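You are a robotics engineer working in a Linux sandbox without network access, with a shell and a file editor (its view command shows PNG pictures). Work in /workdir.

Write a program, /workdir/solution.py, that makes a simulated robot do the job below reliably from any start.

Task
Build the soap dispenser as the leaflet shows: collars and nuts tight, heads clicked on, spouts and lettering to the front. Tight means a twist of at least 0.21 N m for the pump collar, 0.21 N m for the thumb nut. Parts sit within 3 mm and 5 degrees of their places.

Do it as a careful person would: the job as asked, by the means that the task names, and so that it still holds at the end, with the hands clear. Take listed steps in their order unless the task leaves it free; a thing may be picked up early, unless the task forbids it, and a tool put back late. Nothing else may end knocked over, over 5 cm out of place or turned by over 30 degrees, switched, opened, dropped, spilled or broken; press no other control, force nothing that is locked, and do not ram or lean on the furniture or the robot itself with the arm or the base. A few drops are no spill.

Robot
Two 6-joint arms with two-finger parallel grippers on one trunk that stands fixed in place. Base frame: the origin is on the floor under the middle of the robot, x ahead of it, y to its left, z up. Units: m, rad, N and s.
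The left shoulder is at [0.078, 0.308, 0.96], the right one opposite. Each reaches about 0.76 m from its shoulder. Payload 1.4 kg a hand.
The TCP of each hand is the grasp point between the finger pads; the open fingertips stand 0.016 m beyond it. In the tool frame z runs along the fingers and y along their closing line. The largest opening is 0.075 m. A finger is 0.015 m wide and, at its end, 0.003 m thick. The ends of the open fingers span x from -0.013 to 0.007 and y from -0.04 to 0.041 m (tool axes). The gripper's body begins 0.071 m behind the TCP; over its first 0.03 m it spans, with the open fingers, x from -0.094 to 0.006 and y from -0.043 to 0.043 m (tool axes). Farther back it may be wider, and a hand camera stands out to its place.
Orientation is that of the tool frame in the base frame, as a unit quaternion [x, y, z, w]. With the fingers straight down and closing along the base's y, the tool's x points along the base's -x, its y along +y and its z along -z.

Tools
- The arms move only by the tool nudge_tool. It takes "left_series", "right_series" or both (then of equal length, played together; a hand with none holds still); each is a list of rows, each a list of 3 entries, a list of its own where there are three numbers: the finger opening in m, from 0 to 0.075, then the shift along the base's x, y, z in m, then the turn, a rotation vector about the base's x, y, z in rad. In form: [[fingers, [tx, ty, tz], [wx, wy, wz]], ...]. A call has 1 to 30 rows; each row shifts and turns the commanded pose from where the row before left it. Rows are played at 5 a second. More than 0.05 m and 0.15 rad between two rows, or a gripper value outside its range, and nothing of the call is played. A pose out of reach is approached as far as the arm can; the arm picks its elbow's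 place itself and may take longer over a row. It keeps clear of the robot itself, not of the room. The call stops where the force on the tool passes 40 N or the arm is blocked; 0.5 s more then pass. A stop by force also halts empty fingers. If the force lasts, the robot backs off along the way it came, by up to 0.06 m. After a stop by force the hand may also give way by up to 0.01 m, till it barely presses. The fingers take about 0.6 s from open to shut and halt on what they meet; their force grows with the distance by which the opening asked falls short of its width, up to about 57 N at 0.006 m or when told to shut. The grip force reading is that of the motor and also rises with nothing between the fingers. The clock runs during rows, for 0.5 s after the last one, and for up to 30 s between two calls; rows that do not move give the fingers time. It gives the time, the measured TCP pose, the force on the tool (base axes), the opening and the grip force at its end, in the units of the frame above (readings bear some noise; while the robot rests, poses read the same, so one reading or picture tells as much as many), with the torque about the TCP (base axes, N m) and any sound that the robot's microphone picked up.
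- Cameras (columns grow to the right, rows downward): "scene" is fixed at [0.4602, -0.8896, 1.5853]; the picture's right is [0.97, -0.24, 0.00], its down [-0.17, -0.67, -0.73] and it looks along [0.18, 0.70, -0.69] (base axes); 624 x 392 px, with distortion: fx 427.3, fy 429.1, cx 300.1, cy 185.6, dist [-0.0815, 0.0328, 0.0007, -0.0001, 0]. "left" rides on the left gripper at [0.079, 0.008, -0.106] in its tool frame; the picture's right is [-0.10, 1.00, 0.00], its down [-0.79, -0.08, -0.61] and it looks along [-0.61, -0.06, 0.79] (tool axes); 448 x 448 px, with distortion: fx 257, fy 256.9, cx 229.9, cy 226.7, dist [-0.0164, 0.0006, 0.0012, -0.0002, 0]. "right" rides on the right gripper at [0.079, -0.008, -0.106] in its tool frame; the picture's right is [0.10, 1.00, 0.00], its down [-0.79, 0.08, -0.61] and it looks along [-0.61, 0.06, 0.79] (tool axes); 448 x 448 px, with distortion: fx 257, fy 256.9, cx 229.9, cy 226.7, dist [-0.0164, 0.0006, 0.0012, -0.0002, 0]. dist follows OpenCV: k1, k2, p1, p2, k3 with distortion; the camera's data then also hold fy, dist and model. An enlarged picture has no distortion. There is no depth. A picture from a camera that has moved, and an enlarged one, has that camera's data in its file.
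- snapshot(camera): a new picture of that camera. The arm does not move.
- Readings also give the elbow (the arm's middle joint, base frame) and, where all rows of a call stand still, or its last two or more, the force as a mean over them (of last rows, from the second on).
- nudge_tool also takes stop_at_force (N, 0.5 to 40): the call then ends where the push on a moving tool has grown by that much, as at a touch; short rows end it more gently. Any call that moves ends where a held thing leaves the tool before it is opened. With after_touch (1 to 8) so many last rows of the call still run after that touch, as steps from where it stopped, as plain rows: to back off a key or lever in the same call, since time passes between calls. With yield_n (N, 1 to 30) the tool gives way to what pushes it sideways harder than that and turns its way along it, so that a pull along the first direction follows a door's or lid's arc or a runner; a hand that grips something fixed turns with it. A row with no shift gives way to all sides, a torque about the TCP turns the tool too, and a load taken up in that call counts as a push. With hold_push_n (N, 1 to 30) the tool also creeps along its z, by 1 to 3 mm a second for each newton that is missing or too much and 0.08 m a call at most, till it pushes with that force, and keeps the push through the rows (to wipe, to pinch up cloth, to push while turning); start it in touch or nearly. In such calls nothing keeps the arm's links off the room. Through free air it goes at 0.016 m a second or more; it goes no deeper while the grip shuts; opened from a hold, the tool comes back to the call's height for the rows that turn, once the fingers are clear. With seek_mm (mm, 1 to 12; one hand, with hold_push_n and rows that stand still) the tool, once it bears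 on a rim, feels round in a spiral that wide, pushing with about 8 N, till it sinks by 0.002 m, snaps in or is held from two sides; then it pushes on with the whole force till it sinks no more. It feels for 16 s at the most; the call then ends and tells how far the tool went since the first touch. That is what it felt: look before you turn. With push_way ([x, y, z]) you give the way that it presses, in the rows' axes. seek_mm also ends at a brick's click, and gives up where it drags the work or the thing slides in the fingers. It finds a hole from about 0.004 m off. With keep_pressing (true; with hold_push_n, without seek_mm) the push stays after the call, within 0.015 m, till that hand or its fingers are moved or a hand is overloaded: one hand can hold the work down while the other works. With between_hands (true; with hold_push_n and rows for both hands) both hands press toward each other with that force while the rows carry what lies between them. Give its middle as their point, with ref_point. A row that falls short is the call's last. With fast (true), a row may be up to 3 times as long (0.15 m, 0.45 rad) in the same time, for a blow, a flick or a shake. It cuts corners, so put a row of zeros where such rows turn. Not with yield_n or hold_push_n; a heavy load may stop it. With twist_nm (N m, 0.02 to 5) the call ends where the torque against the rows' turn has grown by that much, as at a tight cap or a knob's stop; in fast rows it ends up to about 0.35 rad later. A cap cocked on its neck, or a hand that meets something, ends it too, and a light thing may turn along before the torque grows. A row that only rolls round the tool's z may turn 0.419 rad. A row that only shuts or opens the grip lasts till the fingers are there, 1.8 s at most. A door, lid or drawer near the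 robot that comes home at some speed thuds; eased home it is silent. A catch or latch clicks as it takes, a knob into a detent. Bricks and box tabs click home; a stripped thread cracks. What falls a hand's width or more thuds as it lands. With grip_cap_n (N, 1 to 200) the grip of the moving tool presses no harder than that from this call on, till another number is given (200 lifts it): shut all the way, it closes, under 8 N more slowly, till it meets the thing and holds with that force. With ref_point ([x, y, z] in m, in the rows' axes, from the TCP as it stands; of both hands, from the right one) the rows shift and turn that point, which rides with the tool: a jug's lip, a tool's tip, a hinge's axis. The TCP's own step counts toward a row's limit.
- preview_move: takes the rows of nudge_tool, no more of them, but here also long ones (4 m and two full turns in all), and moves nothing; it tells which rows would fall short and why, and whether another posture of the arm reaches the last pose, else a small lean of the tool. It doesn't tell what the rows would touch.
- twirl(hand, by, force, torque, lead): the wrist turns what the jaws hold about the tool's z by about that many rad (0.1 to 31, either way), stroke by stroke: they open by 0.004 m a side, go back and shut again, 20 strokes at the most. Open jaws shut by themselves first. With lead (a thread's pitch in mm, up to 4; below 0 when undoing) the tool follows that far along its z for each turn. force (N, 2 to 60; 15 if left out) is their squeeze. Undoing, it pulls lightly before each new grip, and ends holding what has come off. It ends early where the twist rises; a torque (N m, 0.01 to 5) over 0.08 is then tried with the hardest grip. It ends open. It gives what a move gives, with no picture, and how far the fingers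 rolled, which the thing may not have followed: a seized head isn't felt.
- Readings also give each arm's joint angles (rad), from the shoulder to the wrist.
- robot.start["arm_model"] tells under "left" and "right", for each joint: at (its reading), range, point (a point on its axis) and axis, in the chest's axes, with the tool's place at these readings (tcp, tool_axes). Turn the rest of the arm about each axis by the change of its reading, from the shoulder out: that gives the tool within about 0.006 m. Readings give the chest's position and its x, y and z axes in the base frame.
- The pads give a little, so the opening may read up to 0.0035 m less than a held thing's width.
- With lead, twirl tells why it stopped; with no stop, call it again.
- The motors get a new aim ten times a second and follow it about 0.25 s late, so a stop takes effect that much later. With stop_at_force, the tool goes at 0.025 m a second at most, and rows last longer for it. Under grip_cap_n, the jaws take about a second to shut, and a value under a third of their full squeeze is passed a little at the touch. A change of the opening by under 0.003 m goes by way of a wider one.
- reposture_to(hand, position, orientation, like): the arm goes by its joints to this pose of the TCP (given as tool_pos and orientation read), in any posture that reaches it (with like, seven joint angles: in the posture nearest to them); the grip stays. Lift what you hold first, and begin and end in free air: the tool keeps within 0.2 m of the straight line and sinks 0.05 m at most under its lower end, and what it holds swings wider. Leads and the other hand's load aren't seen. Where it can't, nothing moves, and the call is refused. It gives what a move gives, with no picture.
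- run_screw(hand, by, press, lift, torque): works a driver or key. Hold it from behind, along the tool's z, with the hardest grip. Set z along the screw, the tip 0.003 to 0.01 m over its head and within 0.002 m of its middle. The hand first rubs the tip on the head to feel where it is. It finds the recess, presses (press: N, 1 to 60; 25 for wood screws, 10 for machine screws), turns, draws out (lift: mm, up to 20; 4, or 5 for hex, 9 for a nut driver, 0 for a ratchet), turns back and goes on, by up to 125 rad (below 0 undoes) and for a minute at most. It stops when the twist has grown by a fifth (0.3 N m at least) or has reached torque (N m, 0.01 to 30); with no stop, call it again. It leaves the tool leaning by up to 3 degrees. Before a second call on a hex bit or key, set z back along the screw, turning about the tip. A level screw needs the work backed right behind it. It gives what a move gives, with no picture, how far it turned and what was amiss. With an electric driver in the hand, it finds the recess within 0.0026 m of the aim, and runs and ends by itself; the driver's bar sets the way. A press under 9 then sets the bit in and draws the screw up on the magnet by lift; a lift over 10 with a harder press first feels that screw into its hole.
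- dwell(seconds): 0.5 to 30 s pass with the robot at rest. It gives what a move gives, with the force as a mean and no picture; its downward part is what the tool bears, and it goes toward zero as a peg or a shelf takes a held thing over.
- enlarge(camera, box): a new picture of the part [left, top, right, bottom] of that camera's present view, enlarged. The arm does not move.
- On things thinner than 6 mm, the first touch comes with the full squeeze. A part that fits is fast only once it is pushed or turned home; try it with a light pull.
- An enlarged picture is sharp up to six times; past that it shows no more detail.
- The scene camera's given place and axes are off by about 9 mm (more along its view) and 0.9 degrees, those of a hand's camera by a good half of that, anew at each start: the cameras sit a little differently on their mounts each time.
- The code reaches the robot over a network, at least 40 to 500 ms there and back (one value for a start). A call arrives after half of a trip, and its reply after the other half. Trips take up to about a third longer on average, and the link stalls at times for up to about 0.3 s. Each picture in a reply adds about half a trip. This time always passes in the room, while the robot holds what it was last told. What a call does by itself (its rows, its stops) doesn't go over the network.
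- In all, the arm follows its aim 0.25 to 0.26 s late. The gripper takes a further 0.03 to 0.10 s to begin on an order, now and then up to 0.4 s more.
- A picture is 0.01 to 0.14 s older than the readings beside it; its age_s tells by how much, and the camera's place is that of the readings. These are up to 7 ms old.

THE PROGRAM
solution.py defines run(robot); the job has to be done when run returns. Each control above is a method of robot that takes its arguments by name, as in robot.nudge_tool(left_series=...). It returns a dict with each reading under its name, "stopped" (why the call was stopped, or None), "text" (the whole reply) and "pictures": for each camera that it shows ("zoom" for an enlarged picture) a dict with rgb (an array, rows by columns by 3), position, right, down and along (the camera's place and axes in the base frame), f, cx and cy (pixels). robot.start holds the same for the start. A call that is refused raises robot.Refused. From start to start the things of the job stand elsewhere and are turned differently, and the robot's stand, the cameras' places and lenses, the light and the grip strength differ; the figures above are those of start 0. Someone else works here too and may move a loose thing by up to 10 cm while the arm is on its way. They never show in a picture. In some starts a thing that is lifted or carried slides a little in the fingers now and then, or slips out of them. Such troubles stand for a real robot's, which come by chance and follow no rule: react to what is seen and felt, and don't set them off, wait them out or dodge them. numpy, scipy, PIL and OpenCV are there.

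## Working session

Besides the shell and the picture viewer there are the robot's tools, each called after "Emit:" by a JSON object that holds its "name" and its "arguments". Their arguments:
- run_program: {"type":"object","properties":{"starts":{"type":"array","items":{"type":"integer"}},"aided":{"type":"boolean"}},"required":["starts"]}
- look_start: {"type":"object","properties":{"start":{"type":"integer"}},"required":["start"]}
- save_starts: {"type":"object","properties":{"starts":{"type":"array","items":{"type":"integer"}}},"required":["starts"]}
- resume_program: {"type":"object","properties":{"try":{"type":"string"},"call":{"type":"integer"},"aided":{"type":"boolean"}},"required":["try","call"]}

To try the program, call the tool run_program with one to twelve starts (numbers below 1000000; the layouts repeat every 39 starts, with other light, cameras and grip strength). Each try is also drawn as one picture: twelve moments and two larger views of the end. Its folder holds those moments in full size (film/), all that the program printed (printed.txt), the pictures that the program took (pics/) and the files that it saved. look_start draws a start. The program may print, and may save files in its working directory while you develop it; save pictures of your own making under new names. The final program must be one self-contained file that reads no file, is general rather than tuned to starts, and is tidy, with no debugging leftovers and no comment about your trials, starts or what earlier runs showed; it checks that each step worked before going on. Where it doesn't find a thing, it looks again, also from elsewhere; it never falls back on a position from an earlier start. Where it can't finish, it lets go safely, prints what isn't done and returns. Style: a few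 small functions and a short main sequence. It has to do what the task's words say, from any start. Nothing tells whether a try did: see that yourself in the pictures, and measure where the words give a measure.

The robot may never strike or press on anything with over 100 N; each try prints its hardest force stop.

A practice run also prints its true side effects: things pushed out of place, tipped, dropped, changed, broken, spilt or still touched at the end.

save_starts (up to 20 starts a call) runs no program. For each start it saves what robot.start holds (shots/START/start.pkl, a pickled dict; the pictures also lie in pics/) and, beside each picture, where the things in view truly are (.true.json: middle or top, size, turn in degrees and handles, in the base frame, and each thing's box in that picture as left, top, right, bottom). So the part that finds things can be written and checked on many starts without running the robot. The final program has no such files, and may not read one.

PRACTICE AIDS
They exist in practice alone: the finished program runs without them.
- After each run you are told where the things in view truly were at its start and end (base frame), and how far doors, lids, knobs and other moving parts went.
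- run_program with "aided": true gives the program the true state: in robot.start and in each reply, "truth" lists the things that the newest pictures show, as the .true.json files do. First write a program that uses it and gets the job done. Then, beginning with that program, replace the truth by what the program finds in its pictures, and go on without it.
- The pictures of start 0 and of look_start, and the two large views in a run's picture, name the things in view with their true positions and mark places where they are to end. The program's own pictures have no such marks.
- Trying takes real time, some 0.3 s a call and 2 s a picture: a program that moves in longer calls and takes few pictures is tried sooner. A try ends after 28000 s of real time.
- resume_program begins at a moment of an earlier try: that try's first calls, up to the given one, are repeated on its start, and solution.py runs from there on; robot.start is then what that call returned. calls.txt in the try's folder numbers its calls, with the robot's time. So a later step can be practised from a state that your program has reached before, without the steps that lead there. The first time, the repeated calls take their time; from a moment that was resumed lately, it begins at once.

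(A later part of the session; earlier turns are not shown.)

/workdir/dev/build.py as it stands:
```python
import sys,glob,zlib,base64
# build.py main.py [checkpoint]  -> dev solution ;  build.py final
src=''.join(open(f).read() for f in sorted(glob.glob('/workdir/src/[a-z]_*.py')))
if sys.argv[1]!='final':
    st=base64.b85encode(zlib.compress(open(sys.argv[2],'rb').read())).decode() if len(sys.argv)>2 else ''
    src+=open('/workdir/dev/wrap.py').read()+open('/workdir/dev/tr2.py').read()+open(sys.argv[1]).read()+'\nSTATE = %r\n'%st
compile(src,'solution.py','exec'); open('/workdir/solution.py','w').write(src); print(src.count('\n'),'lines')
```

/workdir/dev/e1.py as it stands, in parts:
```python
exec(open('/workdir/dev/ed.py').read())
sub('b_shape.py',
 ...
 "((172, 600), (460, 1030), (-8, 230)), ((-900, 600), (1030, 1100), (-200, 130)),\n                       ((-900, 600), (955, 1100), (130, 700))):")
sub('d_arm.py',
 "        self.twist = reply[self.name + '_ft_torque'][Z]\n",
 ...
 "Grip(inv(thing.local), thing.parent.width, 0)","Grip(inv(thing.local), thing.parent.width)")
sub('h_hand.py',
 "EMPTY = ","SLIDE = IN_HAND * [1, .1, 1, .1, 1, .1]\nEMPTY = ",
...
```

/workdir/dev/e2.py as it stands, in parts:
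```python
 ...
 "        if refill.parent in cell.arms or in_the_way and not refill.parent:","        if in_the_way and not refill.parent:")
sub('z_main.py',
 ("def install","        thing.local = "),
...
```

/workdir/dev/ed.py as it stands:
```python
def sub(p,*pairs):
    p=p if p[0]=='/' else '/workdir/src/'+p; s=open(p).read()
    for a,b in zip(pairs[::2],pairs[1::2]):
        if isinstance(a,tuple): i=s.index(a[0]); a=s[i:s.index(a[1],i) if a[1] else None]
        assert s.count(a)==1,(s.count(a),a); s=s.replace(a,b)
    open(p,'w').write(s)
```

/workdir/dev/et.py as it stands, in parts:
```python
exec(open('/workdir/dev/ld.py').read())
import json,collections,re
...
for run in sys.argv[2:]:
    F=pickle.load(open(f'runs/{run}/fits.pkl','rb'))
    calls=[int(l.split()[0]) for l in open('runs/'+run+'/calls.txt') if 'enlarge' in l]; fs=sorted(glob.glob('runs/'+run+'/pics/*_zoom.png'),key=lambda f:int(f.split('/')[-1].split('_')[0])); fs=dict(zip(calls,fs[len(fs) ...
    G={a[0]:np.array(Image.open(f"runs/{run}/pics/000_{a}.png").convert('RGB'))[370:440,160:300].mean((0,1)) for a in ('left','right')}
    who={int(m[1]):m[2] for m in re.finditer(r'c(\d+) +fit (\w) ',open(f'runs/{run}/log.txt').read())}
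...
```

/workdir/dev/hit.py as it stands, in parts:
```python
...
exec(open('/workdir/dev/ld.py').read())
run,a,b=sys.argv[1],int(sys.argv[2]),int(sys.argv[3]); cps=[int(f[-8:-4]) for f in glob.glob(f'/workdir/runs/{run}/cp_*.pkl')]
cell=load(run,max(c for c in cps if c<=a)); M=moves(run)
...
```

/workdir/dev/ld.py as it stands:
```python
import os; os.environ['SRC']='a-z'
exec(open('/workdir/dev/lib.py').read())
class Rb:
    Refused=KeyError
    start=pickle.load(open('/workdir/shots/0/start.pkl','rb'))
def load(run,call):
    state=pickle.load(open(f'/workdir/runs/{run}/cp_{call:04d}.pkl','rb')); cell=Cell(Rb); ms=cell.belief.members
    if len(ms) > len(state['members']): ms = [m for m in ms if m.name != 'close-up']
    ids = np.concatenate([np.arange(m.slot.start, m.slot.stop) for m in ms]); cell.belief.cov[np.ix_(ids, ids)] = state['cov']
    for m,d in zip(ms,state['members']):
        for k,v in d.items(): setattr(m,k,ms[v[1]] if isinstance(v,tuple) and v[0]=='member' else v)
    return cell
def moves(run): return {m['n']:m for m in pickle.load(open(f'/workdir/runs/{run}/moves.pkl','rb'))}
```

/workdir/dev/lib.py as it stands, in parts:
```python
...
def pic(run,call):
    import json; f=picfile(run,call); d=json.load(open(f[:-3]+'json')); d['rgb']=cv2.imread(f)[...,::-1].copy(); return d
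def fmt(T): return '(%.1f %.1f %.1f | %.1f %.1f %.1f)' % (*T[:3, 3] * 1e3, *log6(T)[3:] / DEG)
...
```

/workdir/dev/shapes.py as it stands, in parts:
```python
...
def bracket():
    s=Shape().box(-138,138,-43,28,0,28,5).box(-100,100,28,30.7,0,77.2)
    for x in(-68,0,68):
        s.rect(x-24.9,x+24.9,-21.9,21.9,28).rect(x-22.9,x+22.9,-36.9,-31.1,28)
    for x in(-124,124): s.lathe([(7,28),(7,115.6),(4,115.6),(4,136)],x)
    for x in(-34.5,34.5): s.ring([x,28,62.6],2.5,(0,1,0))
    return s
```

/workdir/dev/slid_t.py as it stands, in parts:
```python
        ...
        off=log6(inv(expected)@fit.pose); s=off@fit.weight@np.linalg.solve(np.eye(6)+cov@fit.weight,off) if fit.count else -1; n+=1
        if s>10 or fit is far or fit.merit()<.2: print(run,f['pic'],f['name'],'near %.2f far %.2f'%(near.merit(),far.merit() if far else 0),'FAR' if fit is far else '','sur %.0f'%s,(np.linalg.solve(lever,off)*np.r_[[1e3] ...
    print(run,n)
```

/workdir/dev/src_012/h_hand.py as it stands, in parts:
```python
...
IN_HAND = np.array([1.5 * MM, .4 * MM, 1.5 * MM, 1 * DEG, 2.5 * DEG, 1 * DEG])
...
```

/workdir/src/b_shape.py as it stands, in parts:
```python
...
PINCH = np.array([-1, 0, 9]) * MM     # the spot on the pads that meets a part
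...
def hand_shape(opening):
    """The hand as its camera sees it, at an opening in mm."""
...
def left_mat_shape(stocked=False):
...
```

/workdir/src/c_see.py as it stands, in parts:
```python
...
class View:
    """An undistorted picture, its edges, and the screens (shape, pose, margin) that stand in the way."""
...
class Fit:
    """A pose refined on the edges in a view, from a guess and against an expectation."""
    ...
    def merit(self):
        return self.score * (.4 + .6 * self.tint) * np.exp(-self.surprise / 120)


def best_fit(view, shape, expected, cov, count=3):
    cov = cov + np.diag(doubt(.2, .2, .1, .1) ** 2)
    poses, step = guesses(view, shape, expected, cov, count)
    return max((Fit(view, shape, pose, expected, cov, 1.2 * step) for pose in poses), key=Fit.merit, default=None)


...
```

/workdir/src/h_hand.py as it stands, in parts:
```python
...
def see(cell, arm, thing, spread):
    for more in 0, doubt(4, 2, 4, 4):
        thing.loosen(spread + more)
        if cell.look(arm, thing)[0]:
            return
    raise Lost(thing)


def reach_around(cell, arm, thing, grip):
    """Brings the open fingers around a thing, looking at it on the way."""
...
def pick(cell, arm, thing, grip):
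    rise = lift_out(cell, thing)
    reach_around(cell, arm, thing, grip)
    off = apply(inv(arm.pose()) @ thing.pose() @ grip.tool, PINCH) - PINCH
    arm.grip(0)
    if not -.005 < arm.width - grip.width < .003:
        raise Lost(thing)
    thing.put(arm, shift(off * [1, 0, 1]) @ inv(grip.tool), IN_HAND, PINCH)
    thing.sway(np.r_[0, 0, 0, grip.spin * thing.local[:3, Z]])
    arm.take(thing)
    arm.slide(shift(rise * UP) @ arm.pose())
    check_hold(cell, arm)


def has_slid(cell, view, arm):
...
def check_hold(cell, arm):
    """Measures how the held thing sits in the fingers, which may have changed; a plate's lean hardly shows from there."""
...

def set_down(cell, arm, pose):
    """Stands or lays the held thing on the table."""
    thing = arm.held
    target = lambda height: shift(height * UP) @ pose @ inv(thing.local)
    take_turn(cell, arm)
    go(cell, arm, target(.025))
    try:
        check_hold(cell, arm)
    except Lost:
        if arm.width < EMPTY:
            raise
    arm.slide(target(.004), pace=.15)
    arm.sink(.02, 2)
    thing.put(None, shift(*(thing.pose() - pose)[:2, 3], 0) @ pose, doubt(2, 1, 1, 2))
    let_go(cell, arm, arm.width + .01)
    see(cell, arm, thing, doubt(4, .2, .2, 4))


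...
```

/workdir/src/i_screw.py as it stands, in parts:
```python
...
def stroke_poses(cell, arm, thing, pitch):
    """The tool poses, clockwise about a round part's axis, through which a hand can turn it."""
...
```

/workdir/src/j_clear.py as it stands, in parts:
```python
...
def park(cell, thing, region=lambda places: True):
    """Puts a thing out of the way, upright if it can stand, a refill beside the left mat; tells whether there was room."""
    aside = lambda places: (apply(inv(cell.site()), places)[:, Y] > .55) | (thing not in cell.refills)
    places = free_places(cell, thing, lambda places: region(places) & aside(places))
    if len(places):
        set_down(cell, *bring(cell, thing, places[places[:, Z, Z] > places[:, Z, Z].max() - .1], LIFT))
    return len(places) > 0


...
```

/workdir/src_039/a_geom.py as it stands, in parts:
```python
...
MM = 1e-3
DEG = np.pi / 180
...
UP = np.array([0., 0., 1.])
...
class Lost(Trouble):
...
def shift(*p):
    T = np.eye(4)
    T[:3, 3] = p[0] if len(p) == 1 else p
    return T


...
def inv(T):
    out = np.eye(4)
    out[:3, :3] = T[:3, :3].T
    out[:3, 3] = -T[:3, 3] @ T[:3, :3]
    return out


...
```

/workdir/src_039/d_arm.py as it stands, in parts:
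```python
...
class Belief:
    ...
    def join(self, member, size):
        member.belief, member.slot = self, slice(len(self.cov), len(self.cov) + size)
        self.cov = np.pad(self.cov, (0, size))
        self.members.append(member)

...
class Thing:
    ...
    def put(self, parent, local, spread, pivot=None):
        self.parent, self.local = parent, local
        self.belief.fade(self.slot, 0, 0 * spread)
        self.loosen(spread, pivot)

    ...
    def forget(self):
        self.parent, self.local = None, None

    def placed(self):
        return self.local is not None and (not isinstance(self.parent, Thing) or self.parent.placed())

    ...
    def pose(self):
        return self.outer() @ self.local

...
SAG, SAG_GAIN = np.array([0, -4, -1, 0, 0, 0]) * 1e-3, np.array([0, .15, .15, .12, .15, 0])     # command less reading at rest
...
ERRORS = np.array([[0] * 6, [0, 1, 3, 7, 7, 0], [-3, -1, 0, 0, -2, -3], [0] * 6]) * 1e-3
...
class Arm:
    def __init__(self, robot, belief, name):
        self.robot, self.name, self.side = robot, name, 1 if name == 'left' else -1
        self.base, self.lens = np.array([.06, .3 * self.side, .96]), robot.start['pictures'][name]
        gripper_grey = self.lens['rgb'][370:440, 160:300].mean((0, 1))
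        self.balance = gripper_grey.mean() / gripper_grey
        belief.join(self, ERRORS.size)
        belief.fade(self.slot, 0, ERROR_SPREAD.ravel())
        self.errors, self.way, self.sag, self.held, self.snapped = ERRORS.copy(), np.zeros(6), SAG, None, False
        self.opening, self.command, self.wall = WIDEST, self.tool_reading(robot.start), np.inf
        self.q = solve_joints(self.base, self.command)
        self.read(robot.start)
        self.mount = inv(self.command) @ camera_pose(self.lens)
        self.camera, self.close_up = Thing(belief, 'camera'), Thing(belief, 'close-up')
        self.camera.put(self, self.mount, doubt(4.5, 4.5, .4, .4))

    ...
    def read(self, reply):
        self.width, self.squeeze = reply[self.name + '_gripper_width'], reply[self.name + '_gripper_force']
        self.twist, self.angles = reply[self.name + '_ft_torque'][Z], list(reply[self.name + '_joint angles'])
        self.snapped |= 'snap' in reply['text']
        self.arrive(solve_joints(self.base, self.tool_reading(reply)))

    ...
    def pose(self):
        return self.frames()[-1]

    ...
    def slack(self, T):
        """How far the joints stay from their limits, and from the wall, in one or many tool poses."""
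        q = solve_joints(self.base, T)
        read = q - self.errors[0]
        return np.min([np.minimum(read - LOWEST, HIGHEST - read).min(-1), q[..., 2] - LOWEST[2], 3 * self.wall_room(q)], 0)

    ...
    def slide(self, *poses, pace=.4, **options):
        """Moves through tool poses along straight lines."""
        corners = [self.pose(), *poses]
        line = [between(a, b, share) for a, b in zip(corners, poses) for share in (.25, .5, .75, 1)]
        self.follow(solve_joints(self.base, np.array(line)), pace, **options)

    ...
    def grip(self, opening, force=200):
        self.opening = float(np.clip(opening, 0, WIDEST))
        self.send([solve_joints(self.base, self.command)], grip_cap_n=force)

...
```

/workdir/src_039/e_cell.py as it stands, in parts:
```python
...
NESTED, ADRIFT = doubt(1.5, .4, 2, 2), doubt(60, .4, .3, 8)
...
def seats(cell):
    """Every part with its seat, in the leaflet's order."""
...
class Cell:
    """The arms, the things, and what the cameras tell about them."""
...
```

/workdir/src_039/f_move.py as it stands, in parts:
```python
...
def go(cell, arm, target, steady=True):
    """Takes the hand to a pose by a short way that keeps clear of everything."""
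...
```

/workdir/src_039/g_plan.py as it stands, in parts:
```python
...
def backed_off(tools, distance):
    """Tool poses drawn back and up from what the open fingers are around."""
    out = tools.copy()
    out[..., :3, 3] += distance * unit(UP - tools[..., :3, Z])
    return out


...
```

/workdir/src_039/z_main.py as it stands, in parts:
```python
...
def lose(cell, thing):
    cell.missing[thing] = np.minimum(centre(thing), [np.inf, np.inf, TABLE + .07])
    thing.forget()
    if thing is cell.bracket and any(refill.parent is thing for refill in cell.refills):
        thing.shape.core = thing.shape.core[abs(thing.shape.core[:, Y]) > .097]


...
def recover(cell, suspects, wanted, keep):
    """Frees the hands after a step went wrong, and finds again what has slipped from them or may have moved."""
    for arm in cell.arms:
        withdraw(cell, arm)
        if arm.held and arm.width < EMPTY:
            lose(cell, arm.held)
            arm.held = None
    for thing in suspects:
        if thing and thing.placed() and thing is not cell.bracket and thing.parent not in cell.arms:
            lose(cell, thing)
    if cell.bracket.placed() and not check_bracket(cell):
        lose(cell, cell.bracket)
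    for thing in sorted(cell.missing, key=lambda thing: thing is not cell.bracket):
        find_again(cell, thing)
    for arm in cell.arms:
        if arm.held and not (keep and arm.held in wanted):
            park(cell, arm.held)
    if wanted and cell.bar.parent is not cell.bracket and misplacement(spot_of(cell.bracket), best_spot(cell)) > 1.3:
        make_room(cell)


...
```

```bash
cd /workdir; cat > dev/t.py <<'EOF'
exec(open('/workdir/dev/ed.py').read())
sub('h_hand.py','''        raise Lost(thing)
    thing.put(arm, shift(off * [1, 0, 1]) @ inv(grip.tool), IN_HAND, PINCH)
''','''        raise Lost(thing)
    arm.source, arm.first_hold = (thing.pose(), rise), shift(off * [1, 0, 1]) @ inv(grip.tool)
    thing.put(arm, arm.first_hold, IN_HAND, PINCH)
''','''    arm.slide(shift(rise * UP) @ arm.pose())
    check_hold(cell, arm)
''','''    arm.slide(shift(rise * UP) @ arm.pose())
    check_hold(cell, arm)
    arm.first_hold = thing.local
''','''def set_down(cell, arm, pose):
    """Stands or lays the held thing on the table."""''','''def set_down(cell, arm, pose, rise=.025):
    """Lowers the held thing from so high over a pose until it rests, and lets go of it."""''',
'go(cell, arm, target(.025))','go(cell, arm, target(rise))')
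sub('d_arm.py','''        self.errors, self.way, self.sag, self.held, self.snapped = ERRORS.copy(), np.zeros(6), SAG, None, False
''','''        self.errors, self.way, self.sag, self.snapped = ERRORS.copy(), np.zeros(6), SAG, False
        self.held = self.source = self.first_hold = None     # what it holds, where from, and how that sat at first
''')
sub('z_main.py','''    for thing in suspects:
        if thing and thing.placed() and thing is not cell.bracket and thing.parent not in cell.arms:
            lose(cell, thing)
''','''    for thing in filter(None, suspects):
        if thing.parent in cell.arms:
            thing.put(thing.parent, thing.parent.first_hold, IN_HAND, PINCH)
        elif thing.placed() and thing is not cell.bracket:
            lose(cell, thing)
''','''                park(cell, arm.held)
        with contextlib''','''                set_down(cell, arm, *arm.source)
        with contextlib''')
EOF
python3 dev/t.py; grep -n "class Trouble" -A12 src/a_geom.py; grep -n "def checkpoint" -A14 dev/wrap.py; grep -n "set_down\|screw_down\|swing_back" dev/wrap.py | cut -c1-200; python3 dev/build.py dev/m7.py; timeout 100 python3 dev/mock.py 2 2>&1 | tail -5
```

```text
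27:class Trouble(Exception):
28-    """A step did not work out, perhaps because a thing is not where it was believed to be."""
29-
30-    def __init__(self, reason, thing=None):
31-        super().__init__(reason)
32-        self.thing = thing
33-
34-
35-class Lost(Trouble):
36-    def __init__(self, thing):
37-        super().__init__(f'the {thing.name} is not where it should be', thing)
38-
39-
61:def checkpoint(cell, tag, **extra):
62-    state = dict(cov=cell.belief.cov, members=[], extra=extra, call=DEV['n'], tag=tag)
63-    ms = cell.belief.members
64-    for m in ms:
65-        state['members'].append({k: (('member', ms.index(v)) if isinstance(v, (Thing, Arm)) else v) for k, v in vars(m).items() if k not in ('robot', 'belief', 'shape', 'lens', 'slot') and type(v).__name__ not in ('Seat', 'Grip')})
66-    state['lens'] = [{k: (None if k == 'rgb' else v) for k, v in a.lens.items()} for a in cell.arms]
67-    pickle.dump(state, open('cp_%04d.pkl' % DEV['n'], 'wb')); say('CHECKPOINT', tag)
68-def restore(robot, blob):
69-    state = pickle.loads(zlib.decompress(base64.b85decode(blob))); robot.start = dict(robot.start, pictures={n: dict(l, rgb=np.ones((448, 448, 3))) for n, l in zip(('left', 'right'), state['lens'])})
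70-    cell = Cell(robot); ms = cell.belief.members; DEV['n'] = state['call']
71-    if len(ms) > len(state['members']): ms = [m for m in ms if m.name != 'close-up']
72-    ids = np.concatenate([np.arange(m.slot.start, m.slot.stop) for m in ms]); cell.belief.cov[np.ix_(ids, ids)] = state['cov']
73-    for m, d in zip(ms, state['members']):
74-        for k, v in d.items(): setattr(m, k, ms[v[1]] if isinstance(v, tuple) and v[0] == 'member' else v)
75-    return cell, state
2509 lines
```

```bash
cd /workdir; cat > dev/t.py <<'EOF'
exec(open('/workdir/dev/ld.py').read())
from PIL import Image
cell=Cell(Rb); SH={m.name:m.shape for m in cell.things}; SH['left mat']=left_mat_shape()
for run,n,a in ('039_start29',222,'left'),('039_start29',220,'left'),('039_start33',177,'left'),('039_start33',269,'left'),('039_start30',277,'left'),('039_start36',432,'right'):
    f=[f for f in pickle.load(open(f'runs/{run}/fits.pkl','rb')) if f['pic']==n][0]
    g=np.array(Image.open(f"runs/{run}/pics/000_{a}.png").convert('RGB'))[370:440,160:300].mean((0,1))
    view=View(pic(run,n),g.mean()/g); view.screens=[(SH[a],b,c) for a,b,c in f['screens'][:-2] if a in SH]+[(hand_shape(round(f['widths'][1]/MM)),)+f['screens'][-1][1:]]
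    expected,cov=f['exp'],f['cov']; sh=SH[f['name']]
    near,far=Fit(view,sh,expected,expected,cov,2),best_fit(view,sh,expected,cov)
    print(run,n,'near %.2f'%near.merit(),fmt(inv(expected)@near.pose),'far %.2f'%far.merit(),fmt(inv(expected)@far.pose),'was',fmt(inv(expected)@f['pose']))
for run in '039_start106','039_start99','039_start37':
    cps=sorted(int(f[-8:-4]) for f in glob.glob(f'runs/{run}/cp_*'))
    cell=load(run,cps[-2] if '99' in run else cps[-1]); out=[]
    for t in cell.heads+cell.nuts+[cell.bar]: t.forget()
    for t in cell.collars+[cell.bar]+cell.nuts:
        s=cell.seats[t]; t.put(s.parent,s.local@shift(.009*UP),NESTED)
        if t is not cell.bar:
            arm,pitch=max(itertools.product(cell.arms,np.array([15,22,30,38])*DEG),key=lambda way:len(stroke_poses(cell,way[0],t,way[1]))-15*way[1])
            tools=stroke_poses(cell,arm,t,pitch); m=tools[len(tools)//2]
            out.append('%s%2.0f n%d %.2f/%.2f'%(arm.name[0],pitch/DEG,len(tools),arm.slack(m),arm.slack(backed_off(m,.06))))
        t.local=s.local
    print(run,fmt(cell.bracket.pose()),' | '.join(out))
EOF
python3 dev/t.py
```

```text
039_start29 222 near 0.37 (2.3 0.2 -1.1 | 0.2 9.8 1.1) far 0.37 (2.3 0.2 -1.1 | 0.2 9.8 1.1) was (0.3 -0.2 8.6 | -0.1 -3.4 -0.0)
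039_start29 220 near 0.44 (-0.4 0.2 -0.0 | -0.4 3.0 -0.9) far 0.44 (-0.4 0.2 -0.0 | -0.4 3.0 -0.9) was (-0.4 0.2 -0.0 | -0.4 3.0 -0.9)
039_start33 177 near 0.47 (1.1 -0.2 -0.7 | 0.1 8.9 0.1) far 0.48 (1.2 -0.2 -0.7 | 0.1 8.1 0.1) was (1.2 -0.2 -0.7 | 0.1 8.1 0.1)
039_start33 269 near 0.30 (1.7 -0.2 0.3 | -1.1 -4.5 0.7) far 0.40 (2.4 -0.0 0.6 | 0.1 -5.0 -1.6) was (2.4 -0.0 0.6 | 0.1 -5.0 -1.6)
039_start30 277 near 0.44 (0.2 -5.3 0.5 | -3.0 -0.3 -0.6) far 0.44 (0.2 -5.3 0.5 | -3.0 -0.3 -0.6) was (0.2 -5.3 0.5 | -3.0 -0.3 -0.6)
039_start36 432 near 0.31 (6.8 0.3 -1.1 | 0.2 -4.1 -0.8) far 0.43 (13.2 -0.2 1.0 | -0.3 -7.3 0.0) was (13.2 -0.2 1.0 | -0.3 -7.3 0.0)
039_start106 (478.9 -97.4 750.8 | -0.1 -0.3 2.7) r22 n15 0.65/0.45 | r15 n17 0.51/0.30 | r15 n19 0.57/0.36 | l22 n15 0.66/0.46 | r15 n21 0.58/0.37
039_start99 (467.5 22.0 750.8 | -0.3 0.4 11.1) l15 n21 0.63/0.42 | l15 n15 0.48/0.23 | r22 n15 0.66/0.46 | l15 n21 0.70/0.48 | r15 n15 0.46/0.23
039_start37 (427.1 -133.8 750.0 | -0.2 0.4 -7.2) r15 n21 0.63/0.42 | r15 n21 0.71/0.50 | r15 n21 0.76/0.54 | r15 n17 0.49/0.27 | r15 n21 0.76/0.54
```

```bash
cd /workdir; rm -rf src_040; cp -r src src_040; python3 dev/build.py dev/m7.py
```

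```text
2509 lines
```

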